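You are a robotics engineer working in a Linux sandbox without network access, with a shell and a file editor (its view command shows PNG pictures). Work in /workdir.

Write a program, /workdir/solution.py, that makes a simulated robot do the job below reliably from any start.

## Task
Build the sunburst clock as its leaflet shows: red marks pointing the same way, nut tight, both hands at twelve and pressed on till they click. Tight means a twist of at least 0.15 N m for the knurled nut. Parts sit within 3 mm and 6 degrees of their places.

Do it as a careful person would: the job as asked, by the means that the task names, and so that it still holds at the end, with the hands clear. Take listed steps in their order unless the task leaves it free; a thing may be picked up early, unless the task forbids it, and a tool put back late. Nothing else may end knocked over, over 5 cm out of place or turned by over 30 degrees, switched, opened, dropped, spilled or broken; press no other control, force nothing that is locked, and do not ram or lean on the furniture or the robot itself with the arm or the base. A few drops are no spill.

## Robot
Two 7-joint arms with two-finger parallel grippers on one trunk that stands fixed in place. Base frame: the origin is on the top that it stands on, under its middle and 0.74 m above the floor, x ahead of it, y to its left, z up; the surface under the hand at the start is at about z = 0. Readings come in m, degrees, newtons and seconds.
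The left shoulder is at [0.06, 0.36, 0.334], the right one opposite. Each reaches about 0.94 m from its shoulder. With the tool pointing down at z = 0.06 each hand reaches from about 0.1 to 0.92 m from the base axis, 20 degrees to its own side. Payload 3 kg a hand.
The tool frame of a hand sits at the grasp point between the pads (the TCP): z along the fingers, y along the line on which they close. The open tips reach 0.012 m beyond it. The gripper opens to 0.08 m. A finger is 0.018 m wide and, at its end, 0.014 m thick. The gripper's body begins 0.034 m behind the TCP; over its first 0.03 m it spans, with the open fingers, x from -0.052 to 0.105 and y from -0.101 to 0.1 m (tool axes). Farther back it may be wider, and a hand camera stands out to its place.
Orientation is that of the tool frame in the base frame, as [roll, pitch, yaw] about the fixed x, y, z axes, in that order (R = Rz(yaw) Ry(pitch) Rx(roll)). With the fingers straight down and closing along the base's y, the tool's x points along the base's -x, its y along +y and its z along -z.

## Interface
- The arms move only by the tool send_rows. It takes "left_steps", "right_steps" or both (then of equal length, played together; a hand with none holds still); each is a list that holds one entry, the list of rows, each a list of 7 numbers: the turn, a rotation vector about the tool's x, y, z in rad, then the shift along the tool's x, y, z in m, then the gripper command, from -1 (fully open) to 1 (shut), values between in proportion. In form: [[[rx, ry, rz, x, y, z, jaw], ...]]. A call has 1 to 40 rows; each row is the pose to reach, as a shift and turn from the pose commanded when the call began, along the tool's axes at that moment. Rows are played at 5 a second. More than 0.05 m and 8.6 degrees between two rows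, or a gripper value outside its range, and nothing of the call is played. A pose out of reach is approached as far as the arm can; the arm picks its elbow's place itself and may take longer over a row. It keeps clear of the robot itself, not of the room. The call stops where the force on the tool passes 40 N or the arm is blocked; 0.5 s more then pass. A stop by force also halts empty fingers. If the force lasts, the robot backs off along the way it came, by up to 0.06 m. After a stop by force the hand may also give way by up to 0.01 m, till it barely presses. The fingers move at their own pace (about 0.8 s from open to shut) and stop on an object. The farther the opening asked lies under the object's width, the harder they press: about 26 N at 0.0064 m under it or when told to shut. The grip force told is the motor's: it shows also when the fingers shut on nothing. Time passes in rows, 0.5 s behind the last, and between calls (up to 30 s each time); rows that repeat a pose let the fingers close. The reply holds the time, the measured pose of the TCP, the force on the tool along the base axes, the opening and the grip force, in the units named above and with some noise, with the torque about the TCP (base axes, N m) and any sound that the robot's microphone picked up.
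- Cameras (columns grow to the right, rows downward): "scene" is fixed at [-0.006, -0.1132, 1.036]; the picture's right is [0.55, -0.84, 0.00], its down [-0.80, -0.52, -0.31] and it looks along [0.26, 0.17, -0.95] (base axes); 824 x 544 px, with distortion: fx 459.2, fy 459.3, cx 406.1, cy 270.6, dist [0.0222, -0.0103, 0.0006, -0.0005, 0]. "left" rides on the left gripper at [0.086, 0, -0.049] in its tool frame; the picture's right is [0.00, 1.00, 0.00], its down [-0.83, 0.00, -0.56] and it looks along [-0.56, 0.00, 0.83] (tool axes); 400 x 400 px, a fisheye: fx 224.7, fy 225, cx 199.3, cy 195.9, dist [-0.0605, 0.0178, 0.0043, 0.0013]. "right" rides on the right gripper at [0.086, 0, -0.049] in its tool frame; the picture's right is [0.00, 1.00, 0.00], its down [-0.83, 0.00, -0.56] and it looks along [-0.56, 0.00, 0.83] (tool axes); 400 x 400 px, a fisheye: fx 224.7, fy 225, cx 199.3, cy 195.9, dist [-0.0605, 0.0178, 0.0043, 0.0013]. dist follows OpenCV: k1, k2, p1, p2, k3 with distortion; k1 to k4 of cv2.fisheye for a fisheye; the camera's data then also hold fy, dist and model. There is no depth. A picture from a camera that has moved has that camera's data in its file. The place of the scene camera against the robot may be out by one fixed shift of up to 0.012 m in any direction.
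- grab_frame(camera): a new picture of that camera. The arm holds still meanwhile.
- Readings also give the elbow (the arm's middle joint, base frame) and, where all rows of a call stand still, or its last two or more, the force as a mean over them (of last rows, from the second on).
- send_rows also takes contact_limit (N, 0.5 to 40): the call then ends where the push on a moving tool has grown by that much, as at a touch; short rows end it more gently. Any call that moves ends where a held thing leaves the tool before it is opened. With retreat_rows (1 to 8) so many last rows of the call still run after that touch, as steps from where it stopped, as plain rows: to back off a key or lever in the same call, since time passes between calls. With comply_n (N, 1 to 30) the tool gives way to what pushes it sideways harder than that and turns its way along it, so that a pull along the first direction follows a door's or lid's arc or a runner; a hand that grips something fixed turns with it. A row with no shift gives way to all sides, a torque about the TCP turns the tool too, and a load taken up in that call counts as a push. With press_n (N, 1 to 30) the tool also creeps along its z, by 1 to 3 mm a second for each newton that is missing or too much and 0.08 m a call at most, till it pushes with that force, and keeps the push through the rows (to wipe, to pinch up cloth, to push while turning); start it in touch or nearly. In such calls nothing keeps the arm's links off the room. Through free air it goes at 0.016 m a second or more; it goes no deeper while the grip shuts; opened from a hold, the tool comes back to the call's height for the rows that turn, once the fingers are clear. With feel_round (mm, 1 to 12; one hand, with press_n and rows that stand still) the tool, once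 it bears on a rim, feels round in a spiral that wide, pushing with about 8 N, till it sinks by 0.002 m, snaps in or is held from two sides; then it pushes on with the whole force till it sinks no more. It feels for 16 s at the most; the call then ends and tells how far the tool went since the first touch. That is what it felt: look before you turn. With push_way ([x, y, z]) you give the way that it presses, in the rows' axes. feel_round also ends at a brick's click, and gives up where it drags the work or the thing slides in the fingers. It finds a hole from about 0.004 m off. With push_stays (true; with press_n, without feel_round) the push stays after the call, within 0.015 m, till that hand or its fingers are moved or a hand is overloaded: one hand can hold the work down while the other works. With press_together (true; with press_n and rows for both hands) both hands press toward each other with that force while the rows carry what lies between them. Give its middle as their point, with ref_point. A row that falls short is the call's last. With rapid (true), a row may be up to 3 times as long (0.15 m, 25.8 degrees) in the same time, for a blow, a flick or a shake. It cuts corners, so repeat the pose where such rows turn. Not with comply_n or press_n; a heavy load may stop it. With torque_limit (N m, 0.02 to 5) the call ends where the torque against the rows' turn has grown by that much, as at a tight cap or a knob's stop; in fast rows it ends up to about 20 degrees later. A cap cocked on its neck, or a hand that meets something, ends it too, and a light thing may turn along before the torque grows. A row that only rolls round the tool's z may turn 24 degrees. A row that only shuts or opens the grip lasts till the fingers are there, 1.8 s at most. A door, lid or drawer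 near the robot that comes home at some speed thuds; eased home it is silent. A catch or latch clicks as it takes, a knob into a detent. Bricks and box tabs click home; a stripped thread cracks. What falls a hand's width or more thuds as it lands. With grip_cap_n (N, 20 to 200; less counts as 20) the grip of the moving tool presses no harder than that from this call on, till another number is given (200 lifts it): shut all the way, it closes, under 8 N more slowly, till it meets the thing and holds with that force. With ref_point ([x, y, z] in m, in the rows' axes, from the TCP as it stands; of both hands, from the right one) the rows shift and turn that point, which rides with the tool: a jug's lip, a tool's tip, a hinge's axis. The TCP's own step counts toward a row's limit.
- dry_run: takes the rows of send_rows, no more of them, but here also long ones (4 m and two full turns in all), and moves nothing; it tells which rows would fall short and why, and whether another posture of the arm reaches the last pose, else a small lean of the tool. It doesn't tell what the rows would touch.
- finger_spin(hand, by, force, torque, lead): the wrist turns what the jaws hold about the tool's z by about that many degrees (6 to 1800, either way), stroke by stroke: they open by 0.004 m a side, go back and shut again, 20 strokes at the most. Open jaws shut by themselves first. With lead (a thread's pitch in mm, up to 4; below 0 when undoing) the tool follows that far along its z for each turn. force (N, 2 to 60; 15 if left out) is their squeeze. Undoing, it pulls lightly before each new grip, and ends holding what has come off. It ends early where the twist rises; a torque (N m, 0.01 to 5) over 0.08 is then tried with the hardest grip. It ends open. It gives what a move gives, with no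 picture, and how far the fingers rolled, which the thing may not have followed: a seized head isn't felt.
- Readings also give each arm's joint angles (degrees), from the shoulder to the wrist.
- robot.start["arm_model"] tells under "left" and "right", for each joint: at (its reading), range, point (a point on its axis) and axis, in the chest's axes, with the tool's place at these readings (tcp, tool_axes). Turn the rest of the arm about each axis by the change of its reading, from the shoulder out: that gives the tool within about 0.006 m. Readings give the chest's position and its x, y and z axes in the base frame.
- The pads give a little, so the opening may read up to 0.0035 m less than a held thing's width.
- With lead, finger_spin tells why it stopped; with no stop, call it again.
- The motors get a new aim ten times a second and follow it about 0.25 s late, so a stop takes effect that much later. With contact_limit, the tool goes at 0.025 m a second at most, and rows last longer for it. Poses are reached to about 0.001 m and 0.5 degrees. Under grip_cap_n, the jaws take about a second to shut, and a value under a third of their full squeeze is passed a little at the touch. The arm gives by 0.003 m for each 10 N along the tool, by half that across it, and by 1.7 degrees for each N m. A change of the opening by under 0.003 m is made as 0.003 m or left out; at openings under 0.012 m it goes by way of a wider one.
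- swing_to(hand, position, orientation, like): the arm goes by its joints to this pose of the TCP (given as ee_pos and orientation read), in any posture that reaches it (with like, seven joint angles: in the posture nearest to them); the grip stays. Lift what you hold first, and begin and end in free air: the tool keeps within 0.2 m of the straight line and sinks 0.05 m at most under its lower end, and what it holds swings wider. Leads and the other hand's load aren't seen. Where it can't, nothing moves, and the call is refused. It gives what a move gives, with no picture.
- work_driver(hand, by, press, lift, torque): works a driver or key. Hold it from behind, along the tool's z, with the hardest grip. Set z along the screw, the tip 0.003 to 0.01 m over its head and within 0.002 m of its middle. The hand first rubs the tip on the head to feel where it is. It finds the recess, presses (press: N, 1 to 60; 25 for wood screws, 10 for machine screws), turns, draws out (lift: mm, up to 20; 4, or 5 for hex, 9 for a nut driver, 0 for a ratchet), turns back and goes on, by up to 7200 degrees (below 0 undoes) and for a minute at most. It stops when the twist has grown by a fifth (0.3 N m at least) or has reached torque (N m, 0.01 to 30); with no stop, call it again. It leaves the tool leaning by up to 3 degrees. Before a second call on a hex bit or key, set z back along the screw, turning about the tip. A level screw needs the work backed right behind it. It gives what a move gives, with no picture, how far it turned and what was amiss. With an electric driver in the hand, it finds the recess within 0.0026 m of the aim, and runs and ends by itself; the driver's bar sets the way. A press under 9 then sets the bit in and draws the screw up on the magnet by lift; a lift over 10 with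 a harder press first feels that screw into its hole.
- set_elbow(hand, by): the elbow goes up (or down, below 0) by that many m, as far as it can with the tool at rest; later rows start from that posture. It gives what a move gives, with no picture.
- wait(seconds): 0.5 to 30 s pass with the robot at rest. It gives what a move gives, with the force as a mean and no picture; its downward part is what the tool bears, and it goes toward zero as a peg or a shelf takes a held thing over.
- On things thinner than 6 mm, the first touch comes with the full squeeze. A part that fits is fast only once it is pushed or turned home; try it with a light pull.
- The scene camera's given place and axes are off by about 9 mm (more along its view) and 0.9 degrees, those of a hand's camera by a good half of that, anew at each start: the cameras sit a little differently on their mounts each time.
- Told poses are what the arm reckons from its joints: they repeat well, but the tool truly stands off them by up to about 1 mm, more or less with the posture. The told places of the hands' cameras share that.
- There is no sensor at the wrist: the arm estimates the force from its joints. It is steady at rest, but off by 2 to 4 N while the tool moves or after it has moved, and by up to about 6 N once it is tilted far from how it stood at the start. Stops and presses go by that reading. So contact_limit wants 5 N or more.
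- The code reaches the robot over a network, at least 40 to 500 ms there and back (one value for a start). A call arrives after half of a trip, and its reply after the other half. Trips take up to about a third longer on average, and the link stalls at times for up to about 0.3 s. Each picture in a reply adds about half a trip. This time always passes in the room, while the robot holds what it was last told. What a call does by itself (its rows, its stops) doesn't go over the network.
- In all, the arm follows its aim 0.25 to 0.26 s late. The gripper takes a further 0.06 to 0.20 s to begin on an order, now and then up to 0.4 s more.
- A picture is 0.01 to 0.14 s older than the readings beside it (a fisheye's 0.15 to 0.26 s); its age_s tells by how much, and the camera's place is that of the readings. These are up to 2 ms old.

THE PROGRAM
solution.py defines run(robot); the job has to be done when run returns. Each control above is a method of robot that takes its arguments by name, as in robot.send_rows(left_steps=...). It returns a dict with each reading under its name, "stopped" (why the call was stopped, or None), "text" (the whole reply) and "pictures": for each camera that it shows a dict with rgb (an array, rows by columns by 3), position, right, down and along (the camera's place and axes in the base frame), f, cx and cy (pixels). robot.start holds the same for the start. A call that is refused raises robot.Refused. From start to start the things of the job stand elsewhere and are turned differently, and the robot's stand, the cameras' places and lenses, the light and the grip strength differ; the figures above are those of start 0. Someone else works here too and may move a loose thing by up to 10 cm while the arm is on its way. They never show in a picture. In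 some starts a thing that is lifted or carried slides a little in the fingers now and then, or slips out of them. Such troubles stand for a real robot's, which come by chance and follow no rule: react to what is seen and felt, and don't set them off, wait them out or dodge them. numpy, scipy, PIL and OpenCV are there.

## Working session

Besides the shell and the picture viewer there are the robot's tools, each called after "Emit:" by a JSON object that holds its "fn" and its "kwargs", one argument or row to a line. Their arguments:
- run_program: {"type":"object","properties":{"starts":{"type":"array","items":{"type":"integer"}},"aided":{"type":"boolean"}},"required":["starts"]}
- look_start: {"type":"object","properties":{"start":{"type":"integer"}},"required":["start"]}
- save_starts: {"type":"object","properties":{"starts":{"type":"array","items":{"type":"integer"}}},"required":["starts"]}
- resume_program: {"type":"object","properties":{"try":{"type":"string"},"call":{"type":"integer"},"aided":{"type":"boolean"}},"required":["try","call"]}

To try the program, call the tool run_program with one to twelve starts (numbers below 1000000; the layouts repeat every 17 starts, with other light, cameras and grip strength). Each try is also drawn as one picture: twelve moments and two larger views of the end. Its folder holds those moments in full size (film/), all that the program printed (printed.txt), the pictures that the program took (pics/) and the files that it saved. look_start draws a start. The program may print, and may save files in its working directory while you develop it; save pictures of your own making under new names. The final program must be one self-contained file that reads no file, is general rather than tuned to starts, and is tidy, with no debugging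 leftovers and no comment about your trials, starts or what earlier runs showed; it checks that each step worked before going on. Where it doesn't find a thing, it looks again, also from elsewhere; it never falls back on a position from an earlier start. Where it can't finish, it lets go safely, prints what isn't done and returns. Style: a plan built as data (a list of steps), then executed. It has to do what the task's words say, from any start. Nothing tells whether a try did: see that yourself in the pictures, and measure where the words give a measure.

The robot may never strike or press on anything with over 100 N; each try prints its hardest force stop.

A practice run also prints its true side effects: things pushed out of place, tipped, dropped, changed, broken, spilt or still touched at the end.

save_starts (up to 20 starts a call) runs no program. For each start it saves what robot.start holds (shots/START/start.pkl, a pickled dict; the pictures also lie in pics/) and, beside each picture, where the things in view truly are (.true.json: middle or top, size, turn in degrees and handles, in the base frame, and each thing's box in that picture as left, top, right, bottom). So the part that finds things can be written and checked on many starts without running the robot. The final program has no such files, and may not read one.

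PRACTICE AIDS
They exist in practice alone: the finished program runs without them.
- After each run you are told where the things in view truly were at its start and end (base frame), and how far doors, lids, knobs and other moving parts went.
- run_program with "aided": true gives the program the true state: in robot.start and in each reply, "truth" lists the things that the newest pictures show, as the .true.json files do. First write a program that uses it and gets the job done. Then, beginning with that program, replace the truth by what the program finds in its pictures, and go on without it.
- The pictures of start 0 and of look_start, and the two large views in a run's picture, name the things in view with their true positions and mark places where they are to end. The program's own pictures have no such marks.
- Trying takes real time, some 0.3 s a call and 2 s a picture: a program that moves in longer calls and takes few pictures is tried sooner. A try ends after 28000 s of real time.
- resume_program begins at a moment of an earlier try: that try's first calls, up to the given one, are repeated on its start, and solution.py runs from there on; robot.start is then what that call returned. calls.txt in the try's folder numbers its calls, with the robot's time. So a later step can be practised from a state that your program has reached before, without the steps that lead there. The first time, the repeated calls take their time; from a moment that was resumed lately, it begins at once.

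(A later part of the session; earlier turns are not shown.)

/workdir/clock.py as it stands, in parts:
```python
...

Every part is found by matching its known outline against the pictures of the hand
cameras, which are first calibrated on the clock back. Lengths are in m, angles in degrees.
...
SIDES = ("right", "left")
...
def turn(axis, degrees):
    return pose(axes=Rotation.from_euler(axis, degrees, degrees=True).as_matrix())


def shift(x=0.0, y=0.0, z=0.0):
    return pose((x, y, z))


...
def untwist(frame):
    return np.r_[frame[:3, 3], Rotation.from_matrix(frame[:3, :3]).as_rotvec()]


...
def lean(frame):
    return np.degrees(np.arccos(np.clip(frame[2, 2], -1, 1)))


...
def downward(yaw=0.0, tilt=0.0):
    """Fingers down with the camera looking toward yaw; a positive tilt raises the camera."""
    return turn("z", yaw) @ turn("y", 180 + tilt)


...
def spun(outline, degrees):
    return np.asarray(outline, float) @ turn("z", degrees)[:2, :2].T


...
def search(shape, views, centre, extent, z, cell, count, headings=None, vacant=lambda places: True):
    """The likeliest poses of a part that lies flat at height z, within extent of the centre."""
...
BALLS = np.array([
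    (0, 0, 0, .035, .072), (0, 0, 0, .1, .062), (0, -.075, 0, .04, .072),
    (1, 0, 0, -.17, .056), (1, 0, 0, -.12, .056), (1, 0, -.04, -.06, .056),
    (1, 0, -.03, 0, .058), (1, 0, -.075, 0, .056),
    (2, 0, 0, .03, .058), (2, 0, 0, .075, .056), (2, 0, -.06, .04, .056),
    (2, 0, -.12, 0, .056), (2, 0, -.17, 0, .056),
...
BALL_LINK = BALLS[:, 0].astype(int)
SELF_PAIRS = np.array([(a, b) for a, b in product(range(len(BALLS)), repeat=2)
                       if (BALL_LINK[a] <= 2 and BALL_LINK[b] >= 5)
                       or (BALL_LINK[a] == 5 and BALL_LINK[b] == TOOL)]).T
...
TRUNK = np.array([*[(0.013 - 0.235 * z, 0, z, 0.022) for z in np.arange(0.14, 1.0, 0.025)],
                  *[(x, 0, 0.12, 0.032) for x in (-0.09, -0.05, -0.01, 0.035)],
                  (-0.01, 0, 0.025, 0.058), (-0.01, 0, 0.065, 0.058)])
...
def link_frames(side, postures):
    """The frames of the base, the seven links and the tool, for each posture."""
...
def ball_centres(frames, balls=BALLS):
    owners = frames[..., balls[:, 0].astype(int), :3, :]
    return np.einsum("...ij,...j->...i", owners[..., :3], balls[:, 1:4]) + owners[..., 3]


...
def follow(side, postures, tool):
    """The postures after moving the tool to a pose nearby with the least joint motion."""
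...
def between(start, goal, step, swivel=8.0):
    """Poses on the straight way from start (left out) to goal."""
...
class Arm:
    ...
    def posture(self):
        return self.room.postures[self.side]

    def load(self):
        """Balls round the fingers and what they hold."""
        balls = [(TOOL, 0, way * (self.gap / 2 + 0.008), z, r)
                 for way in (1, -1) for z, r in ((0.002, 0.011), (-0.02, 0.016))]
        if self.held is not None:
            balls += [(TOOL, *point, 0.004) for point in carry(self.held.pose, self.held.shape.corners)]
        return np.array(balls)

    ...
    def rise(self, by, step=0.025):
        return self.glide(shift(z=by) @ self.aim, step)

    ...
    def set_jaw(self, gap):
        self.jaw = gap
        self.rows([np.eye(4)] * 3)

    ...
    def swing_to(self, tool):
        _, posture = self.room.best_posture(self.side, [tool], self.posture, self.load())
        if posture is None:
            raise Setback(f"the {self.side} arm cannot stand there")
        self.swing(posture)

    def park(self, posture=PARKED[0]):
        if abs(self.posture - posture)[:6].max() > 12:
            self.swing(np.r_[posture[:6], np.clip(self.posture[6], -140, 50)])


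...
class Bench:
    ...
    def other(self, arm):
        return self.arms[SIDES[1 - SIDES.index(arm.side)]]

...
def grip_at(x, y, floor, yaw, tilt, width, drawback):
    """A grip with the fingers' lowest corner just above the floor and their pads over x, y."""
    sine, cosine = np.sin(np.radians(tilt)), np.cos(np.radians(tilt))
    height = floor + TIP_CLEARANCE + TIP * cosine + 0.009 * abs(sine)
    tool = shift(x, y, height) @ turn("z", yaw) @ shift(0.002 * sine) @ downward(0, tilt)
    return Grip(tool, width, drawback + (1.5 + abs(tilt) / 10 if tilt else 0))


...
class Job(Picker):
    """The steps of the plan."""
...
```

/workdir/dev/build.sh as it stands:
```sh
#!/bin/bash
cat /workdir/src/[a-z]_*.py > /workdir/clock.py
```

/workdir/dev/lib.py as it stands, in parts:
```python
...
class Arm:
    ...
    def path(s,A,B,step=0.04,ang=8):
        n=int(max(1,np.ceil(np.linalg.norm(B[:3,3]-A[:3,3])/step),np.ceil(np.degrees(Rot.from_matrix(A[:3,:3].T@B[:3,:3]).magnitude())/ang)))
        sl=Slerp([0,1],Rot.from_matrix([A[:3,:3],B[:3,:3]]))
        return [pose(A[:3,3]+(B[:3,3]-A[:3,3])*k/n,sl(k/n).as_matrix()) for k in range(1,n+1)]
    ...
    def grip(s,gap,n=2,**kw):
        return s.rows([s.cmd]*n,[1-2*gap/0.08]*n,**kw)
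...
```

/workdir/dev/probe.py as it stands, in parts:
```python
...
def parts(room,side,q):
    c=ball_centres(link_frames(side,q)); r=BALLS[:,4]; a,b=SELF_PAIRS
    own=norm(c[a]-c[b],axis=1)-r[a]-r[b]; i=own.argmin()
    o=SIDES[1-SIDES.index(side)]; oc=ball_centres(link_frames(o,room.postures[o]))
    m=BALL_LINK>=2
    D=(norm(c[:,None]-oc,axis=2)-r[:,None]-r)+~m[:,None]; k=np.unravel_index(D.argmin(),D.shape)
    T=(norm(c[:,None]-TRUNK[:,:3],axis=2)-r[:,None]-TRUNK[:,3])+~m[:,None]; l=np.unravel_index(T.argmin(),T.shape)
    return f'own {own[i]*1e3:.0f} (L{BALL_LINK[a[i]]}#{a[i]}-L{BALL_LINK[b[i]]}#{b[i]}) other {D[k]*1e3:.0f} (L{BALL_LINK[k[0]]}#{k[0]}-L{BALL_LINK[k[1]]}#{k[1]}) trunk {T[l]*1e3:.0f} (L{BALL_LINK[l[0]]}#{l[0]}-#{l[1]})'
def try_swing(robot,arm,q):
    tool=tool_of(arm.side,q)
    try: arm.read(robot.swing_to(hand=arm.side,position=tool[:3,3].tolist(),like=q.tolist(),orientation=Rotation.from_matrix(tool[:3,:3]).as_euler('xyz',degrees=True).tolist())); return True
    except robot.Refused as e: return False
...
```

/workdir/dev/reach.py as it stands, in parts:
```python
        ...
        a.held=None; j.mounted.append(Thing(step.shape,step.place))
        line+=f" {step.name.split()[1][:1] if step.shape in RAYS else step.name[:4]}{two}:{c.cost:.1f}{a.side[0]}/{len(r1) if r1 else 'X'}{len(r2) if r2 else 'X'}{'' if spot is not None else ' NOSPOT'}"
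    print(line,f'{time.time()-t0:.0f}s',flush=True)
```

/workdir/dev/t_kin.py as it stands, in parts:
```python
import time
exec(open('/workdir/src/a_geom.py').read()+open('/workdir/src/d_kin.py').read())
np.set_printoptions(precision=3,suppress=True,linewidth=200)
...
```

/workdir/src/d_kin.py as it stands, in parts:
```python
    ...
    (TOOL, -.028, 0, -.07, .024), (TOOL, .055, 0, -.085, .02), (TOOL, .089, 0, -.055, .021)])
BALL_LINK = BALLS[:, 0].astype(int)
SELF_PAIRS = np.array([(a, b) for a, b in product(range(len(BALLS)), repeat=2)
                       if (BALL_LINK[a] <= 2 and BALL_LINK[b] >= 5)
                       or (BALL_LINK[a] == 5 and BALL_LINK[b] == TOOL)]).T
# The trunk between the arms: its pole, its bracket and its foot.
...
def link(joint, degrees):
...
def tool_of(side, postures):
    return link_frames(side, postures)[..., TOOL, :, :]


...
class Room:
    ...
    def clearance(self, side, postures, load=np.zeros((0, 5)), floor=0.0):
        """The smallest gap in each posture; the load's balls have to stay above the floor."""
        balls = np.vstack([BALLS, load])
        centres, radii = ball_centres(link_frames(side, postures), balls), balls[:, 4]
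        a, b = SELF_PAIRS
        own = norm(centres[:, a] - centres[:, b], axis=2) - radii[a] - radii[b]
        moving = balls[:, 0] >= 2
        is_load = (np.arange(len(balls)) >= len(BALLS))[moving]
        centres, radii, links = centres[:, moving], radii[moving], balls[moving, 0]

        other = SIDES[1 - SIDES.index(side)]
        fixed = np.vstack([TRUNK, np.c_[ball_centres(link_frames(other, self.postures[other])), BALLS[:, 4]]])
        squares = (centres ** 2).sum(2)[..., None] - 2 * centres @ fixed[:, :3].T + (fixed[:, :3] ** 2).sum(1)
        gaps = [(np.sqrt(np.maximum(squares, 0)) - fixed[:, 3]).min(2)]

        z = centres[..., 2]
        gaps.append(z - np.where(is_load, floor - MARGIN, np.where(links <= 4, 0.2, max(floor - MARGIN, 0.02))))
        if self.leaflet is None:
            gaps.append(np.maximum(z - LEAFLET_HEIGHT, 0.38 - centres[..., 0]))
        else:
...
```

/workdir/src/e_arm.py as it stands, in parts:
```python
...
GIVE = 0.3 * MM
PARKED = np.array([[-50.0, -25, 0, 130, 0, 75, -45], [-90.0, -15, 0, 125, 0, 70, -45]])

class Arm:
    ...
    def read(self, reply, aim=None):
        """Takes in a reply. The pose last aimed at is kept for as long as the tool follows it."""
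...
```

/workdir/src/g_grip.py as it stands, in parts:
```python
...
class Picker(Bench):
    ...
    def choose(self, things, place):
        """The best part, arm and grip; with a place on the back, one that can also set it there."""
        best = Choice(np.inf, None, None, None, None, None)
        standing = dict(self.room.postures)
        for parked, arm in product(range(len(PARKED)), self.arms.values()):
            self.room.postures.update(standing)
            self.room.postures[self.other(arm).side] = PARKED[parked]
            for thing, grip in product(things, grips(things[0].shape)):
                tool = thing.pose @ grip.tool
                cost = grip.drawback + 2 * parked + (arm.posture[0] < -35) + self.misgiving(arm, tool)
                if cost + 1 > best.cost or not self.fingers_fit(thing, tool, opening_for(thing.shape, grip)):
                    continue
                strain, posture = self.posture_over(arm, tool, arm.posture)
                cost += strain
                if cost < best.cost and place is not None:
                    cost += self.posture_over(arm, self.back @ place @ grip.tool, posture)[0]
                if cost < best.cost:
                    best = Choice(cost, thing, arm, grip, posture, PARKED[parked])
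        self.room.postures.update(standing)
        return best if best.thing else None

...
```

Emit:
{"fn": "run_program", "kwargs": {
  "starts": [11]
}}

```text
start 11: the program ran to its end; ended at 174 s after 117 calls; force stops 1, the hardest at 48 N; side effects: none; picture: runs/016_start11/film.png
truly, at the start (base frame, m): clock back middle [0.312, 0.036, 0.028], turned -174.0 degrees; long brown ray middle [0.304, 0.265, 0.014], turned 102.0 degrees; long brown ray middle [0.395, 0.289, 0.014], turned 104.0 degrees; long brown ray middle [0.485, 0.312, 0.014], turned 106.0 degrees; short teal ray middle [0.353, 0.263, 0.014], turned 102.0 degrees; short teal ray middle [0.444, 0.287, 0.014], turned 104.0 degrees; short teal ray middle [0.535, 0.31, 0.014], turned 106.0 degrees; clock dial middle [0.383, -0.248, 0.007], turned -18.0 degrees; knurled nut middle [0.099, -0.117, 0.005], turned -45.0 degrees; short hour hand middle [0.165, -0.274, 0.005], turned 170.0 degrees; long minute hand middle [0.16, -0.194, 0.005], turned -39.0 degrees; clock leaflet middle [0.619, -0.035, 0.133], turned -90.0 degrees; ray rest middle [0.417, 0.285, 0.005], turned -76.0 degrees; medium tree tier middle [0.395, 0.585, 0.031], turned -108.0 degrees; star middle [0.24, 0.45, 0.035], turned -90.0 degrees; yellow peg light middle [0.259, 0.497, 0.025], turned -150.0 degrees
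truly, at the end (base frame, m): clock back middle [0.312, 0.036, 0.028], turned -174.0 degrees; long brown ray middle [0.304, 0.265, 0.014], turned 102.0 degrees; long brown ray middle [0.395, 0.289, 0.014], turned 104.0 degrees; long brown ray middle [0.485, 0.312, 0.014], turned 106.0 degrees; short teal ray middle [0.353, 0.263, 0.014], turned 102.0 degrees; short teal ray middle [0.444, 0.287, 0.014], turned 104.0 degrees; short teal ray middle [0.535, 0.31, 0.014], turned 106.0 degrees; clock dial middle [0.378, -0.252, 0.007], turned -18.0 degrees; knurled nut middle [0.099, -0.117, 0.005], turned -45.0 degrees; short hour hand middle [0.165, -0.274, 0.005], turned 170.0 degrees; long minute hand middle [0.16, -0.194, 0.005], turned -39.0 degrees; clock leaflet middle [0.619, -0.035, 0.133], turned -90.0 degrees; yellow peg light middle [0.259, 0.605, 0.025], turned 90.0 degrees; tree base middle [0.285, 0.75, 0.026], turned -90.0 degrees; yellow peg light middle [0.259, 0.569, 0.025], turned 130.0 degrees; medium tree tier middle [0.395, 0.585, 0.031], turned -108.0 degrees
  77.6] 4
 accepted 3 own 24 (L1#4-L8#43) other 338 (L6#25-L2#9) trunk 173 (L6#25-#38)
 refused  2 own 22 (L1#3-L8#43) other 337 (L6#25-L2#9) trunk 158 (L6#25-#38)
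 rows: None [-0.1  0.  53.8] [   9.4    5.7   51.7  163.9  159.1  -28.7 -180.3] own 24 (L1#3-L8#43) other 338 (L6#25-L2#9) trunk 170 (L6#25-#38)
 swing out of there: True
## right [-42.  15.  51. 155. 142. -19.  77.] tcp [ 309.1 -367.3   77.2] 5
 all accepted own 53 (L5#24-L8#32) other 505 (L2#9-L2#9) trunk 271 (L2#9-#6)
 rows: None [-0.4  0.2  0.3] [-32.1  17.   43.  156.3 133.  -15.6  88. ] own 48 (L5#24-L8#32) other 498 (L2#9-L2#9) trunk 259 (L2#9-#6)
 swing out of there: True
## right [  75.   36.    1.  119.  -15.   -6. -169.] tcp [194.1 295.5  94.5] 21
 top 20 the right arm refused a swing (it found no way there; nothing moved) own 72 (L5#24-L8#34) other -29 (L8#31-L2#10) trunk 128 (L5#21-#15)
 top 16 the right arm refused a swing (it found no way there; nothing moved) own 73 (L5#24-L8#34) other -48 (L8#31-L2#9) trunk 125 (L5#21-#13)
 top 12 the right arm refused a swing (it found no way there; nothing moved) own 74 (L5#24-L8#34) other -32 (L8#32-L2#9) trunk 122 (L5#22-#10)
 top 8 the right arm refused a swing (it found no way there; nothing moved) own 75 (L5#24-L8#36) other -6 (L7#30-L2#9) trunk 117 (L5#22-#8)
 top 4 the right arm refused a swing (it found no way there; nothing moved) own 75 (L5#24-L8#36) other 17 (L8#31-L1#4) trunk 112 (L5#22-#6)
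 top 0 the right arm refused a swing (it found no way there; nothing moved) own 75 (L5#24-L8#36) other 16 (L8#31-L1#3) trunk 84 (L5#23-#38)
## left [  38.   26.   43.  138.  -40.   28. -143.] tcp [  93.3 -121.4   75.6] 21
 accepted 20 own 67 (L5#23-L8#40) other 32 (L8#43-L2#9) trunk 22 (L5#22-#16)
 refused  19 own 67 (L5#23-L8#40) other 28 (L8#43-L2#9) trunk 22 (L5#22-#16)
 rows: None [ -0.2   0.1 249. ] [  26.6  -17.6   57.   133.1   17.1   57.6 -184.2] own 69 (L5#23-L8#40) other 29 (L8#43-L2#9) trunk 25 (L5#22-#16)
 lateral all own 75 (L5#24-L8#36) other 74 (L8#43-L2#10) trunk 13 (L5#23-#14)
 swing out of there: True
## right [ -8.  13.   6. 164. -66.  -3.  20.] tcp [ 368.4 -274.6   46.8] 21
 all accepted own 58 (L5#24-L8#42) other 486 (L2#9-L2#9) trunk 237 (L2#9-#7)
 rows: None [ 0.1 -0.   0.5] [ 24.5  21.  -25.6 159.  -78.5 -13.   35.7] own 60 (L5#24-L8#42) other 457 (L3#15-L3#15) trunk 228 (L2#9-#7)
 lateral 8 None [-0.9 -0.6  0.1] [ 0.3 -1.1 -0.3] own 35 (L1#5-L5#23) other 413 (L3#15-L3#15) trunk 236 (L2#9-#7) []
 swing out of there: True
```

```bash
cd /workdir; head -22 runs/016_start11/printed.txt
```

```text
## left [ 62.  35.  18. 115. -10.  24. -30.] tcp [ 157.7 -261.8   76. ] 21
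 top 20 the left arm refused a swing (it found no way there; nothing moved) own 53 (L5#23-L8#32) other -6 (L8#41-L2#9) trunk 138 (L5#21-#16)
 top 16 the left arm refused a swing (it found no way there; nothing moved) own 53 (L5#23-L8#32) other -31 (L8#41-L2#9) trunk 135 (L5#21-#14)
 top 12 the left arm refused a swing (it found no way there; nothing moved) own 53 (L5#23-L8#32) other -17 (L8#41-L2#9) trunk 133 (L5#21-#13)
 top 8 the left arm refused a swing (it found no way there; nothing moved) own 54 (L5#23-L8#32) other -10 (L7#29-L2#9) trunk 132 (L5#21-#11)
 top 4 the left arm refused a swing (it found no way there; nothing moved) own 54 (L5#23-L8#32) other -3 (L6#28-L2#9) trunk 130 (L5#22-#8)
 top 0 the left arm refused a swing (it found no way there; nothing moved) own 54 (L5#23-L8#32) other 5 (L6#27-L2#9) trunk 126 (L5#22-#6)
## left [ 49.  43.  32. 103. -10.  45.  73.] tcp [ 159.2 -268.2   80.3] 21
 top 20 the left arm refused a swing (it found no way there; nothing moved) own 55 (L5#24-L8#40) other -16 (L8#43-L2#10) trunk 199 (L5#21-#16)
 top 16 the left arm refused a swing (it found no way there; nothing moved) own 55 (L5#24-L8#40) other -31 (L8#33-L2#9) trunk 196 (L5#21-#15)
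 top 12 the left arm refused a swing (it found no way there; nothing moved) own 55 (L5#24-L8#40) other -24 (L8#42-L2#9) trunk 194 (L5#21-#13)
 top 8 the left arm refused a swing (it found no way there; nothing moved) own 55 (L5#24-L8#40) other -10 (L7#29-L2#9) trunk 192 (L5#21-#12)
 top 4 the left arm refused a swing (it found no way there; nothing moved) own 55 (L5#24-L8#40) other 3 (L6#28-L2#9) trunk 189 (L5#21-#10)
 top 0 the left arm refused a swing (it found no way there; nothing moved) own 55 (L5#24-L8#40) other 10 (L5#23-L2#9) trunk 187 (L5#21-#8)
## right [  23.   14.   43.  165.  144.  -24. -160.] tcp [ 165.2 -264.3   77.6] 4
 accepted 3 own 24 (L1#4-L8#43) other 338 (L6#25-L2#9) trunk 173 (L6#25-#38)
 refused  2 own 22 (L1#3-L8#43) other 337 (L6#25-L2#9) trunk 158 (L6#25-#38)
 rows: None [-0.1  0.  53.8] [   9.4    5.7   51.7  163.9  159.1  -28.7 -180.3] own 24 (L1#3-L8#43) other 338 (L6#25-L2#9) trunk 170 (L6#25-#38)
 swing out of there: True
## right [-42.  15.  51. 155. 142. -19.  77.] tcp [ 309.1 -367.3   77.2] 5
 all accepted own 53 (L5#24-L8#32) other 505 (L2#9-L2#9) trunk 271 (L2#9-#6)
 rows: None [-0.4  0.2  0.3] [-32.1  17.   43.  156.3 133.  -15.6  88. ] own 48 (L5#24-L8#32) other 498 (L2#9-L2#9) trunk 259 (L2#9-#6)
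```

```bash
cd /workdir; cat > dev/probe2.py <<'EOF'
from probe import *
def dry(robot,arm,stops):
    rows=[[*map(float,untwist(inv(arm.aim)@s)[[3,4,5,0,1,2]]),0.3] for s in stops]
    return robot.dry_run(**{arm.side+'_steps':[rows]})
def run(robot):
    job=Job(robot); job.room.leaflet=shift(.563,.08)
    for a in job.arms.values(): a.rise(.03)
    L,R=job.arms['left'],job.arms['right']
    L.park()
    for q in ([-50,-8,0,120,0,50,-45],[-20,-8,-45,120,0,50,-45],[15,-8,-85,120,0,50,-45],[20,-25,-95,120,-20,60,-45]):
        print('park',try_swing(robot,L,np.array(q,float)),L.posture,L.tool[:3,3]*1e3)
    ray=shift(.204,.346,.01)@turn('z',80)
    g=ray@grip_at(-.054,0,0,180,30,0,0).tool
    st=shift(.07,-.02,.06)@g
    R.set_jaw(.025); R.swing_to(st); print(R.posture,parts(job.room,'right',R.posture))
    first=True
    for x,tilt,ln in product((-.054,-.043,-.025,0),(0,15,30,38),(0,10,20)):
        g=ray@shift(x)@turn('x',ln)@shift(-x)@grip_at(x,0,0,180,tilt,0,0).tool
        stops=[shift(.07-.005*k)@g for k in range(17)]
        r=dry(robot,R,stops)
        if first: print({k:v for k,v in r.items() if k!='pictures'}); first=False
        q=R.posture[None]
        for s in between(R.aim,stops[0],.02): q=follow('right',q,s)
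        out=[]
        for s in stops: q=follow('right',q,s); out.append(parts(job.room,'right',q[0]))
        print(x,tilt,ln,repr(r['text'][:400])); print('   ',' | '.join(o.split('other')[1].split('trunk')[0] for o in out[6::2]))
EOF
cat > solution.py <<'EOF'
import sys; sys.path[:0]=['/workdir','/workdir/dev']
from probe2 import run
EOF
```

```text
(no output)
```

Emit:
{"fn": "run_program", "kwargs": {
  "starts": [5]
}}

```text
start 5: the program ran to its end; ended at 25 s after 58 calls; force stops 0; side effects: none; picture: runs/017_start5/film.png
truly, at the start (base frame, m): clock back middle [0.304, 0.062, 0.028], turned -107.0 degrees; long brown ray middle [0.205, 0.352, 0.014], turned 80.0 degrees; long brown ray middle [0.298, 0.339, 0.014], turned 82.0 degrees; long brown ray middle [0.39, 0.326, 0.014], turned 84.0 degrees; short teal ray middle [0.249, 0.332, 0.014], turned 80.0 degrees; short teal ray middle [0.342, 0.319, 0.014], turned 82.0 degrees; short teal ray middle [0.435, 0.306, 0.014], turned 84.0 degrees; clock dial middle [0.444, -0.258, 0.007], turned -133.0 degrees; knurled nut middle [0.312, -0.175, 0.005], turned -1.0 degrees; short hour hand middle [0.307, -0.236, 0.005], turned 68.0 degrees; long minute hand middle [0.235, -0.258, 0.005], turned -110.0 degrees; clock leaflet middle [0.66, 0.082, 0.133], turned -91.0 degrees; medium tree tier middle [0.445, 0.635, 0.031], turned -108.0 degrees; ray rest middle [0.317, 0.328, 0.005], turned -98.0 degrees; star middle [0.29, 0.5, 0.035], turned -90.0 degrees; yellow peg light middle [0.309, 0.547, 0.025], turned -150.0 degrees
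truly, at the end (base frame, m): clock back middle [0.304, 0.062, 0.028], turned -107.0 degrees; long brown ray middle [0.205, 0.352, 0.014], turned 80.0 degrees; long brown ray middle [0.298, 0.339, 0.014], turned 82.0 degrees; long brown ray middle [0.39, 0.326, 0.014], turned 84.0 degrees; short teal ray middle [0.249, 0.332, 0.014], turned 80.0 degrees; short teal ray middle [0.342, 0.319, 0.014], turned 82.0 degrees; short teal ray middle [0.435, 0.306, 0.014], turned 84.0 degrees; clock dial middle [0.444, -0.258, 0.007], turned -133.0 degrees; ray rest middle [0.317, 0.328, 0.005], turned -98.0 degrees; star middle [0.29, 0.5, 0.035], turned -90.0 degrees; red peg light middle [0.271, 0.547, 0.025], turned -150.0 degrees; yellow peg light middle [0.309, 0.547, 0.025], turned -150.0 degrees; peg block middle [0.29, 0.575, 0.008], turned -90.0 degrees; red peg light middle [0.271, 0.583, 0.025], turned 170.0 degrees; yellow peg light middle [0.309, 0.583, 0.025], turned 170.0 degrees; tree base middle [0.335, 0.8, 0.026], turned -90.0 degrees
9: the arm would meet the robot's body; short by 0.005 m and 0.0 degrees; no clear posture reaches the last pose from here; it does with the tool turned by [8.0, 28.0, 7.0] degrees about the base axes)"
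     49 (L8#31-L0#1)  |  40 (L8#31-L0#1)  |  30 (L8#31-L0#1)  |  20 (L8#31-L0#1)  |  10 (L8#31-L0#1)  |  0 (L8#31-L0#1) 
0 30 0 "right hand would fall short: row 4, 5, 6, 7, 8, 9, 10, 11, 12, 13, 14, 15, 16, 17 (row 4: the arm would meet the robot's body; short by 0.006 m and 0.0 degrees; no clear posture reaches the last pose from here)"
     18 (L8#31-L0#0)  |  10 (L8#31-L0#0)  |  1 (L8#31-L0#0)  |  -7 (L8#31-L0#0)  |  -15 (L8#31-L0#1)  |  -23 (L8#31-L0#1) 
0 30 10 "right hand would fall short: row 6, 7, 8, 9, 10, 11, 12, 13, 14, 15, 16, 17 (row 6: the arm would meet the robot's body; short by 0.005 m and 0.0 degrees; no clear posture reaches the last pose from here)"
     33 (L8#31-L0#1)  |  24 (L8#31-L0#1)  |  14 (L8#31-L0#1)  |  5 (L8#31-L0#1)  |  -4 (L8#31-L0#1)  |  -13 (L8#31-L0#1) 
0 30 20 "right hand would fall short: row 9, 10, 11, 12, 13, 14, 15, 16, 17 (row 9: the arm would meet the robot's body; short by 0.007 m and 0.0 degrees; no clear posture reaches the last pose from here; it does with the tool turned by [10.0, 25.0, 14.0] degrees about the base axes)"
     48 (L8#31-L0#1)  |  39 (L8#31-L0#1)  |  29 (L8#31-L0#1)  |  20 (L8#31-L0#1)  |  10 (L8#31-L0#1)  |  1 (L8#31-L0#1) 
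0 38 0 "right hand would fall short: row 4, 5, 6, 7, 8, 9, 10, 11, 12, 13, 14, 15, 16, 17 (row 4: the arm would meet the robot's body; short by 0.006 m and 0.0 degrees; no clear posture reaches the last pose from here)"
     18 (L8#31-L0#0)  |  9 (L8#31-L0#0)  |  1 (L8#31-L0#0)  |  -7 (L8#31-L0#0)  |  -15 (L8#31-L0#0)  |  -22 (L8#31-L0#0) 
0 38 10 "right hand would fall short: row 6, 7, 8, 9, 10, 11, 12, 13, 14, 15, 16, 17 (row 6: the arm would meet the robot's body; short by 0.006 m and 0.0 degrees; no clear posture reaches the last pose from here)"
     34 (L8#31-L0#0)  |  25 (L8#31-L0#1)  |  15 (L8#31-L0#1)  |  6 (L8#31-L0#1)  |  -2 (L8#31-L0#1)  |  -11 (L8#31-L0#1) 
0 38 20 "right hand would fall short: row 8, 9, 10, 11, 12, 13, 14, 15, 16, 17 (row 8: the arm would meet the robot's body; short by 0.003 m and 0.0 degrees; no clear posture reaches the last pose from here; it does with the tool turned by [10.0, 22.0, 17.0] degrees about the base axes)"
     48 (L8#31-L0#1)  |  38 (L8#31-L0#1)  |  29 (L8#31-L0#1)  |  20 (L8#31-L0#1)  |  11 (L8#31-L0#1)  |  2 (L8#31-L0#1)
```

```bash
cd /workdir; head -c 5000 runs/017_start5/printed.txt
```

```text
park True [-47.8  -8.   -2.1 120.1  -0.3  49.9 -44.7] [428.  798.  421.3]
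park True [-21.   -7.8 -44.1 119.9   0.6  50.2 -45.6] [299.9 882.9 398. ]
park True [ 14.6  -7.5 -84.7 120.1   0.5  49.9 -45.3] [256.8 904.  347.5]
park True [ 19.9 -25.4 -94.9 120.  -20.2  60.1 -44.9] [166.8 898.1 290. ]
[  57.9   37.6    9.2  117.6  -31.8   -4.4 -163.8] own 75 (L5#24-L8#36) other 79 (L8#31-L0#1) trunk 110 (L5#23-#38)
{'stopped': None, 'text': "right hand would fall short: row 4, 5, 6, 7, 8, 9, 10, 11, 12, 13, 14, 15, 16, 17 (row 4: the arm would meet the robot's body; short by 0.004 m and 0.0 degrees; no clear posture reaches the last pose from here)", 'right hand would fall short': "row 4, 5, 6, 7, 8, 9, 10, 11, 12, 13, 14, 15, 16, 17 (row 4: the arm would meet the robot's body; short by 0.004 m and 0.0 degrees; no clear posture reaches the last pose from here)"}
-0.054 0 0 "right hand would fall short: row 4, 5, 6, 7, 8, 9, 10, 11, 12, 13, 14, 15, 16, 17 (row 4: the arm would meet the robot's body; short by 0.004 m and 0.0 degrees; no clear posture reaches the last pose from here)"
     25 (L8#32-L0#1)  |  16 (L8#32-L0#1)  |  7 (L8#32-L0#1)  |  -1 (L8#32-L0#1)  |  -8 (L8#32-L0#1)  |  -16 (L8#32-L0#1) 
-0.054 0 10 "right hand would fall short: row 7, 8, 9, 10, 11, 12, 13, 14, 15, 16, 17 (row 7: the arm would meet the robot's body; short by 0.007 m and 0.0 degrees; no clear posture reaches the last pose from here)"
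     38 (L8#31-L0#1)  |  29 (L8#31-L0#1)  |  21 (L8#31-L0#1)  |  12 (L8#31-L0#1)  |  4 (L8#31-L0#1)  |  -4 (L8#31-L0#1) 
-0.054 0 20 "right hand would fall short: row 10, 11, 12, 13, 14, 15, 16, 17 (row 10: the arm would meet the robot's body; short by 0.007 m and 0.0 degrees; no clear posture reaches the last pose from here; it does with the tool turned by [5.0, 30.0, 0.0] degrees about the base axes)"
     54 (L8#31-L0#1)  |  45 (L8#31-L0#1)  |  36 (L8#31-L0#1)  |  27 (L8#31-L0#1)  |  19 (L8#31-L0#1)  |  11 (L8#31-L0#1) 
-0.054 15 0 "right hand would fall short: row 5, 6, 7, 8, 9, 10, 11, 12, 13, 14, 15, 16, 17 (row 5: the arm would meet the robot's body; short by 0.007 m and 0.0 degrees; no clear posture reaches the last pose from here)"
     31 (L8#31-L0#0)  |  23 (L8#31-L0#0)  |  16 (L8#31-L0#1)  |  9 (L8#31-L0#1)  |  2 (L8#31-L0#1)  |  -4 (L8#31-L0#1) 
-0.054 15 10 "right hand would fall short: row 7, 8, 9, 10, 11, 12, 13, 14, 15, 16, 17 (row 7: the arm would meet the robot's body; short by 0.003 m and 0.0 degrees; no clear posture reaches the last pose from here)"
     44 (L8#31-L0#1)  |  36 (L8#31-L0#1)  |  28 (L8#31-L0#1)  |  20 (L8#31-L0#1)  |  13 (L8#31-L0#1)  |  6 (L8#31-L0#1) 
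-0.054 15 20 "right hand would fall short: row 11, 12, 13, 14, 15, 16, 17 (row 11: the arm would meet the robot's body; short by 0.007 m and 0.0 degrees; no clear posture reaches the last pose from here; it does with the tool turned by [8.0, 28.0, 7.0] degrees about the base axes)"
     59 (L8#31-L0#1)  |  50 (L8#31-L0#1)  |  42 (L8#31-L0#1)  |  34 (L8#31-L0#1)  |  26 (L8#31-L0#1)  |  19 (L8#31-L0#1) 
-0.054 30 0 "right hand would fall short: row 6, 7, 8, 9, 10, 11, 12, 13, 14, 15, 16, 17 (row 6: the arm would meet the robot's body; short by 0.007 m and 0.0 degrees; no clear posture reaches the last pose from here)"
     36 (L8#31-L0#0)  |  29 (L8#31-L0#0)  |  23 (L8#31-L0#0)  |  17 (L8#31-L0#0)  |  11 (L8#31-L0#0)  |  7 (L8#31-L0#0) 
-0.054 30 10 "right hand would fall short: row 9, 10, 11, 12, 13, 14, 15, 16, 17 (row 9: the arm would meet the robot's body; short by 0.007 m and 0.0 degrees; no clear posture reaches the last pose from here; it does with the tool turned by [7.0, 25.0, 15.0] degrees about the base axes)"
     50 (L8#31-L0#1)  |  42 (L8#31-L0#1)  |  35 (L8#31-L0#1)  |  28 (L8#31-L0#1)  |  22 (L8#31-L0#1)  |  16 (L8#31-L0#1) 
-0.054 30 20 "right hand would fall short: row 12, 13, 14, 15, 16, 17 (row 12: the arm would meet the robot's body; short by 0.006 m and 0.0 degrees; no clear posture reaches the last pose from here; it does with the tool turned by [10.0, 25.0, 14.0] degrees about the base axes)"
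     63 (L8#31-L0#1)  |  55 (L8#31-L0#1)  |  48 (L8#31-L0#1)  |  40 (L8#31-L0#1)  |  33 (L8#31-L0#1)  |  27 (L8#31-L0#1) 
-0.054 38 0 "right hand would fall short: row 6, 7, 8, 9, 10, 11, 12, 13, 14, 15, 16, 17 (row 6: the arm would meet the robot's body; short by 0.003 m and 0.0 degrees; no clear posture reaches the last pose from here; it does with the tool turned by [4.0, 23.0, 19.0] degrees about the base axes)"
     38 (L8#31-L0#0)  |  32 (L8#31-L0#0)  |  25 (L8#31-L0#0)  |  20 (L8#31-L0#0)  |  15 (L8#31-L0#0)  |  10 (L8#31-L0#0) 
-0.054 38 10 "right hand would fall short: row 9, 10, 11, 12, 13, 14, 15, 16, 17 (row 9: the arm would meet the robot's body; short by 0.004 m and 0.0 degrees; no clear posture reaches the last pose from here; it does with the tool turned by [7.0, 23.0, 18.0] degrees about the base axes)"
     52 (L8#31-L0#0)  |  45 (L8#31-L0#0)  |  39 (L8#31-L0#0)  |  33 (L8#31-L0#0)  |  27 (L8
```

```bash
cd /workdir; cat > dev/probe3.py <<'EOF'
from probe2 import *
import re
def run(robot):
    job=Job(robot); job.room.leaflet=shift(.563,.08); rng=np.random.default_rng(1); data=[]
    for a in job.arms.values(): a.rise(.03)
    L,R=job.arms['left'],job.arms['right']
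    def batch(arm,stand,yaws,target,n,zs):
      for yaw in yaws:
        try: arm.swing_to(shift(*stand)@downward(yaw))
        except Setback as e: print(yaw,e); continue
        for _ in range(n):
            d=np.array(stand[:2])-target; ang=np.degrees(np.arctan2(d[1],d[0]))+rng.uniform(-35,35); u=spun((1,0),ang)
            z=rng.uniform(*zs); Rm=downward(yaw+rng.uniform(-30,30),rng.choice([0,0,-10,15,30,38]))
            stops=[shift(*(target+u*(.27-.005*k)),z)@Rm for k in range(38)]
            t=dry(robot,arm,stops)['text']; m=re.search(r'\(row (\d+): ([^;]*); short by ([\d.]+) m and ([\d.]+)',t)
            if not m: print(t[:200]); continue
            k=int(m[1]); q=arm.posture[None]
            for s in between(arm.aim,stops[0],.02)+stops[:k]: q=follow(arm.side,q,s)
            data.append(dict(side=arm.side,row=k,why=m[2],short=float(m[3]),tool=stops[k-1],u=u,q=q[0],other=job.other(arm).posture.copy(),target=target))
    L.park(); try_swing(robot,L,np.array([-35,-8,-25,120,0,50,-45.]))
    batch(R,(.26,.18,.12),range(-180,180,45),np.array([.06,.36]),14,(.015,.09))
    batch(R,(.27,-.03,.12),range(-180,180,45),np.array([0,0]),10,(.015,.09))
    batch(R,(.26,-.18,.12),range(-180,180,45),np.array([.06,-.36]),14,(.015,.09))
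    R.park()
    batch(L,(.26,-.18,.12),range(-180,180,45),np.array([.06,-.36]),14,(.015,.09))
    pickle.dump(data,open('guard.pkl','wb'))
EOF
cat > solution.py <<'EOF'
import sys; sys.path[:0]=['/workdir','/workdir/dev']
from probe3 import run
EOF
```

```text
(no output)
```

Emit:
{"fn": "run_program", "kwargs": {
  "starts": [5]
}}

```text
start 5: the program ran to its end; ended at 159 s after 465 calls; force stops 0; side effects: none; picture: runs/018_start5/film.png
truly, at the start (base frame, m): clock back middle [0.304, 0.062, 0.028], turned -107.0 degrees; long brown ray middle [0.205, 0.352, 0.014], turned 80.0 degrees; long brown ray middle [0.298, 0.339, 0.014], turned 82.0 degrees; long brown ray middle [0.39, 0.326, 0.014], turned 84.0 degrees; short teal ray middle [0.249, 0.332, 0.014], turned 80.0 degrees; short teal ray middle [0.342, 0.319, 0.014], turned 82.0 degrees; short teal ray middle [0.435, 0.306, 0.014], turned 84.0 degrees; clock dial middle [0.444, -0.258, 0.007], turned -133.0 degrees; knurled nut middle [0.312, -0.175, 0.005], turned -1.0 degrees; short hour hand middle [0.307, -0.236, 0.005], turned 68.0 degrees; long minute hand middle [0.235, -0.258, 0.005], turned -110.0 degrees; clock leaflet middle [0.66, 0.082, 0.133], turned -91.0 degrees; medium tree tier middle [0.445, 0.635, 0.031], turned -108.0 degrees; ray rest middle [0.317, 0.328, 0.005], turned -98.0 degrees; star middle [0.29, 0.5, 0.035], turned -90.0 degrees; yellow peg light middle [0.309, 0.547, 0.025], turned -150.0 degrees
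truly, at the end (base frame, m): clock back middle [0.304, 0.062, 0.028], turned -107.0 degrees; long brown ray middle [0.298, 0.339, 0.014], turned 82.0 degrees; long brown ray middle [0.39, 0.326, 0.014], turned 84.0 degrees; short teal ray middle [0.342, 0.319, 0.014], turned 82.0 degrees; short teal ray middle [0.435, 0.306, 0.014], turned 84.0 degrees; clock dial middle [0.444, -0.258, 0.007], turned -133.0 degrees; long minute hand middle [0.235, -0.258, 0.005], turned -110.0 degrees
every row is in reach
every row is in reach
every row is in reach
every row is in reach
every row is in reach
every row is in reach
every row is in reach
every row is in reach
every row is in reach
every row is in reach
every row is in reach
every row is in reach
every row is in reach
every row is in reach
every row is in reach
every row is in reach
every row is in reach
every row is in reach
every row is in reach
every row is in reach
every row is in reach
every row is in reach
every row is in reach
every row is in reach
every row is in reach
every row is in reach
every row is in reach
every row is in reach
every row is in reach
every row is in reach
every row is in reach
every row is in reach
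```

```bash
cd /workdir/dev; cat > t9.py <<'EOF'
from probe import *
from collections import Counter,defaultdict
D=pickle.load(open('/workdir/runs/018_start5/guard.pkl','rb'))
print(len(D),Counter((d['why'],d['row']==1) for d in D))
def allgaps(d,back):
    side=d['side']; q=follow(side,d['q'][None],shift(*(d['u']*back),0)@d['tool'])[0]
    c=ball_centres(link_frames(side,q)); r=BALLS[:,4]; o=SIDES[1-SIDES.index(side)]; oc=ball_centres(link_frames(o,d['other']))
    out={}
    a,b=SELF_PAIRS; own=norm(c[a]-c[b],axis=1)-r[a]-r[b]
    for i,j,g in zip(a,b,own): out['own',BALL_LINK[i],j]=min(out.get(('own',BALL_LINK[i],j),9),g)
    for j in np.flatnonzero(BALL_LINK>=3):
        g=norm(c[j]-oc,axis=1)-r[j]-r
        for l in range(9): out['oth',l,j]=g[BALL_LINK==l].min()
        g=norm(c[j]-TRUNK[:,:3],axis=1)-r[j]-TRUNK[:,3]
        out['trunk',0,j]=g[-2:].min(); out['trunk',1,j]=g[-6:-2].min(); out['trunk',2,j]=g[:-6].min()
    return out,q
G=defaultdict(list)
for d in D:
    if d['row']>1 and 'meet' in d['why']:
        o,q=allgaps(d,min(d['short'],.005)); k=min(o,key=o.get); j=k[2]
        G[k[0],int(k[1]),int(BALL_LINK[j]) if j<41 else int(j)].append(int(o[k]*1e3))
for k in sorted(G): print(k,sorted(G[k]))
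EOF
python3 t9.py
```

```text
384 Counter({("the arm would meet the robot's body", False): 261, ('the arm would meet the other arm', False): 65, ('joint 5, 6 at its end (1 is at the shoulder)', True): 15, ('the arm would meet the other arm', True): 13, ("the arm would meet the robot's body", True): 9, ('joint 7 at its end (1 is at the shoulder)', True): 9, ("the arm can't take that pose from this posture", True): 4, ('the arm is stretched', True): 3, ('joint 5 at its end (1 is at the shoulder)', True): 2, ('joint 4, 6 at its end (1 is at the shoulder)', True): 1, ('joint 4, 6 at its end (1 is at the shoulder)', False): 1, ('joint 6 at its end (1 is at the shoulder)', True): 1})
('oth', 0, 8) [36, 36, 37, 37, 38, 38, 38, 38, 38, 39, 39, 40, 40, 40, 41, 41, 42, 43, 43, 44, 44, 45, 45, 45, 46, 46, 46, 48, 48, 51]
('oth', 0, 43) [33, 35, 36, 41, 41]
('oth', 1, 5) [10, 19]
('oth', 1, 6) [12]
('oth', 1, 43) [4, 6, 40]
('oth', 2, 5) [-17, -14, -13, -12, -12, -11, -11, -5, -5, -4, -2, -1, 0, 1, 2, 3, 4, 5, 5, 7, 8, 12, 13, 13, 14, 14, 15, 16, 16, 16, 18, 18, 18, 19, 20, 20, 23, 23, 25, 26, 26, 26, 28, 29, 31, 33, 33, 36, 36, 36, 41]
('oth', 2, 6) [0, 0, 1, 4, 4, 7, 7, 7, 7, 8, 9, 9, 10, 10, 10, 10, 10, 11, 11, 11, 11, 11, 11, 11, 12, 12, 12, 12, 12, 12, 13, 13, 13, 13, 14, 14, 15, 15, 15, 16, 16, 17, 17, 17, 17, 17, 17, 17, 18, 18, 18, 19, 19, 19, 19, 19, 20, 21, 21, 22, 22, 23, 24, 25, 25, 25, 26, 26, 26, 27, 28, 28, 28, 28, 29, 29, 30, 30, 30, 31, 31, 32, 34, 34, 35, 35, 36, 37, 37, 37, 37, 37, 37, 37, 37, 38, 38, 39, 39, 40, 41, 41, 42, 49]
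('own', 0, 8) [34, 38, 39, 39, 40, 40, 40, 40, 40, 41, 41, 41, 41, 42, 42, 42, 42, 43, 43, 43, 44, 45, 45, 45, 46, 48, 48, 49]
('own', 0, 41) [47, 51]
('own', 0, 43) [34, 36, 38, 40, 42, 43, 43, 43, 44, 45, 45, 49]
('own', 1, 5) [-5, 18, 43]
('own', 1, 6) [-3, 13, 14, 17, 17, 19, 24, 25, 25, 26, 42]
('own', 1, 8) [46, 46]
('own', 2, 6) [1, 11, 13, 14, 17, 19, 24, 34, 34, 36, 39, 41, 42]
('own', 5, 8) [44, 47]
('trunk', 0, 8) [-19, -19, -15, -14, -14, -1]
('trunk', 0, 43) [-16, -16, -13, -10]
('trunk', 1, 5) [-34, 9, 15, 16, 37, 41]
('trunk', 1, 7) [-28, -20, -20, -3]
('trunk', 1, 8) [-45, -45, -44, -40, -39, -38, -36, -36, -34, -34, -33, -33, -32, -31, -31, -30, -30, -28, -25, -24, -18, -18, -8, -5, 7, 27]
('trunk', 1, 41) [-33, -28, -14]
('trunk', 1, 42) [-31]
('trunk', 1, 43) [-31]
('trunk', 2, 3) [2, 26]
('trunk', 2, 4) [-51]
('trunk', 2, 5) [2, 27, 49]
```

```bash
cd /workdir; python3 - <<'EOF'
p='src/d_kin.py'; s=open(p).read()
s=s.replace('''BALL_LINK = BALLS[:, 0].astype(int)
''','''BALL_LINK = BALLS[:, 0].astype(int)
# How much room the robot's own guard wants round each link.
GUARD = np.array([0.039, 0.023, 0.026, 0.023, 0.023, 0.023, 0.023, 0.023, 0.023])[BALL_LINK]
''')
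s=s.replace("own = norm(centres[:, a] - centres[:, b], axis=2) - radii[a] - radii[b]","own = norm(centres[:, a] - centres[:, b], axis=2) - radii[a] - radii[b] - GUARD[a]")
s=s.replace("        fixed = np.vstack([TRUNK, np.c_[ball_centres(link_frames(other, self.postures[other])), BALLS[:, 4]]])","        fixed = np.vstack([TRUNK, np.c_[ball_centres(link_frames(other, self.postures[other])), BALLS[:, 4] + GUARD]])")
open(p,'w').write(s)
p='src/e_arm.py'; s=open(p).read()
s=s.replace("PARKED = np.array([[-50.0, -25, 0, 130, 0, 75, -45], [-90.0, -15, 0, 125, 0, 70, -45]])","""# Out of the way to the side, with the shoulder's bulges turned different ways.
PARKED = np.array([[-50.0, -25, 0, 130, 0, 75, -45], [5, -10, -65, 125, -10, 60, -45],
                   [45, -10, -105, 122, -11, 56, -45], [-100, -15, 35, 125, 9, 68, -45]])""")
open(p,'w').write(s)
p='src/g_grip.py'; s=open(p).read()
s=s.replace("cost = grip.drawback + 2 * parked + ","cost = grip.drawback + 1.5 * bool(parked) + ")
open(p,'w').write(s)
EOF
dev/build.sh; cd dev; python3 -c "
from pv import *
for q in PARKED: T=tool_of('right',q); print(T[:3,3]*1e3,180-lean(T))
"; sed -i "s/{c.cost:.1f}{a.side\[0\]}/{c.cost:.1f}{a.side[0]}{c.parked[0]:.0f}/" reach.py; (python3 reach.py 0 1 2 3 4 5 6 7 > r1.txt &  python3 reach.py 8 9 10 11 12 13 14 15 16 > r2.txt; wait); cat r1.txt r2.txt | sed 's/-50\//\//g'
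```

```text
[ 330.93 -682.88  428.36] 0.0
[ 302.73 -817.42  319.78] 0.5375419337152607
[ 318.04 -842.31  286.12] 0.5664551885675735
[ 287.09 -790.33  378.23] 0.418273544234836
0: n=10 back=[260.24 -25.92]  b:4.4r/X1 b:3.0r/12 b:8.0r45/12 t:2.9r/21 t:3.7r/13 t:6.9r/22 dial:3.2r/12 nut :4.2r/22 tight:0.9r hour:7.4l/21 NONE minute hand at twelve 22s
1: n=10 back=[340.8  136.43]  b:3.7l/12 b:4.9l/33 b(2):14.1r/2X t:3.6l/13 t:5.0l/23 t:5.4l/33 dial:1.8l/11 nut :1.8l/11 tight:1.1r hour:2.9l/12 NONE minute hand at twelve 24s
2: n=10 back=[297.   71.3]  b:4.0l/12 b:4.4r/31 b:5.2r/22 t:3.7r/11 t:3.9r/22 t:3.6l/12 dial:2.5l/12 nut :1.8l/11 tight:1.0r hour:4.2l/11 minu:3.8l/21 9s
3: n=10 back=[237.74  84.78]  b:5.5r/32 b:4.2l/12 b:7.5r/12 t:4.0l/12 t:3.9l/22 t:6.0r45/21 dial:1.6r/22 nut :3.4r/33 tight:1.0r hour:4.0l/11 minu:3.2l/11 15s
4: n=10 back=[302.08   6.24]  b:4.1l/12 b:3.7r/22 b:4.0r/11 t:2.8r/12 t:2.7r/12 t:3.3r/13 dial:1.9r/22 nut :3.0l/21 tight:1.0r NONE hour hand at twelve minu:5.5r/22 13s
5: n=10 back=[294.15  65.01]  b:4.3l/12 b:5.0l/33 NONE long brown ray at 8 t:2.8l/22 t:4.8r/22 t(2):12.7r/2X dial:1.5r/21 nut :2.3r/12 tight:0.9r hour:3.4l/11 minu:4.1l45/11 18s
6: n=10 back=[340.74  98.1 ]  b:3.7l/12 b:4.6l/33 b:7.0r45/22 t:2.6l/12 t:3.9l/22 t:4.9l/33 dial:2.1l/11 nut :1.4l/11 tight:1.1r hour:5.8l/11 minu:9.9l45/11 16s
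7: n=10 back=[375.71 -25.54]  b:3.6r/32 b:3.4r/22 b:4.4r/12 t:2.8r/12 t:3.7r/21 t:4.0l/12 dial:3.0r/11 nut :1.9r/22 tight:0.8r hour:2.7l/12 minu:2.0l/11 6s
8: n=10 back=[347.7    7.18]  b:3.7l/12 b:3.0l/22 b:3.7r/22 t:2.9r/12 t:3.5r/21 t:4.2l/11 dial:2.2l/11 nut :1.5l/11 tight:1.0r hour:3.6l/22 minu:3.0r/11 7s
9: n=10 back=[254.7  109.18]  b:3.7l/12 b:5.1l/33 b:11.0l/33 t:2.6l/23 t:5.4l/23 t:6.5r5/22 dial:1.5r/21 nut :1.5r/11 tight:1.0r hour:3.6l/21 minu:4.3l/11 16s
10: n=10 back=[354.78 100.26]  b:4.0l/12 b:4.8l/33 b:9.1r/22 t:3.7l/12 t:4.6l/22 t:5.2l/33 dial:1.9l/12 nut :1.6l/11 tight:1.1r hour:2.9l/12 minu:5.1l45/11 13s
11: n=10 back=[310.92  46.24]  b:4.1l/13 b:3.8r/22 b:3.3r/12 t:3.1r/22 t:3.9r/12 t:3.8l/13 dial:2.1l/12 nut :1.9l/22 tight:1.0r hour:9.8l5/21 minu:4.5l45/11 12s
12: n=10 back=[ 337.71 -247.54]  b:3.3r/12 b:4.3r/23 b:5.1l/11 t:3.7l/12 t:2.9l/12 t:3.5r/32 dial:2.3r/22 nut :5.4r/33 tight:1.7l hour:7.0r/23 minu:6.3r/33 21s
13: n=10 back=[416.29   2.54]  b:3.6r/12 b:2.9r/11 b:3.7r/12 t:2.7r/22 t:3.2r/12 t:4.2l/13 dial:2.4l/22 nut :1.4l/11 tight:1.0r hour:2.8l/11 minu:4.1l5/11 7s
14: n=10 back=[297.67 -31.95]  b:3.7r/31 b:2.7r/12 b:3.8r/21 t:2.8r/12 t:3.7l/13 t:3.1l/22 dial:2.3l/12 nut :2.1l/12 tight:1.1r hour:2.9l/21 minu:2.6l/11 8s
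15: n=10 back=[331.08  65.24]  b:5.1l/11 b:5.7l/33 b:11.8l/33 t:3.2l/12 t:5.0r/22 t:6.7r/12 dial:1.6r/22 nut :2.9l/31 tight:1.0r hour:4.3l/22 minu:5.3r/23 15s
16: n=10 back=[295.  -51.7]  b:4.8r/11 b:2.7r/12 b:2.4r/12 t:3.2r/11 t:2.5r/12 t:2.6r/12 dial:1.4r/11 nut :5.1l45/11 tight:1.1l hour:5.9l45/21 minu:3.8r/13 10s
```

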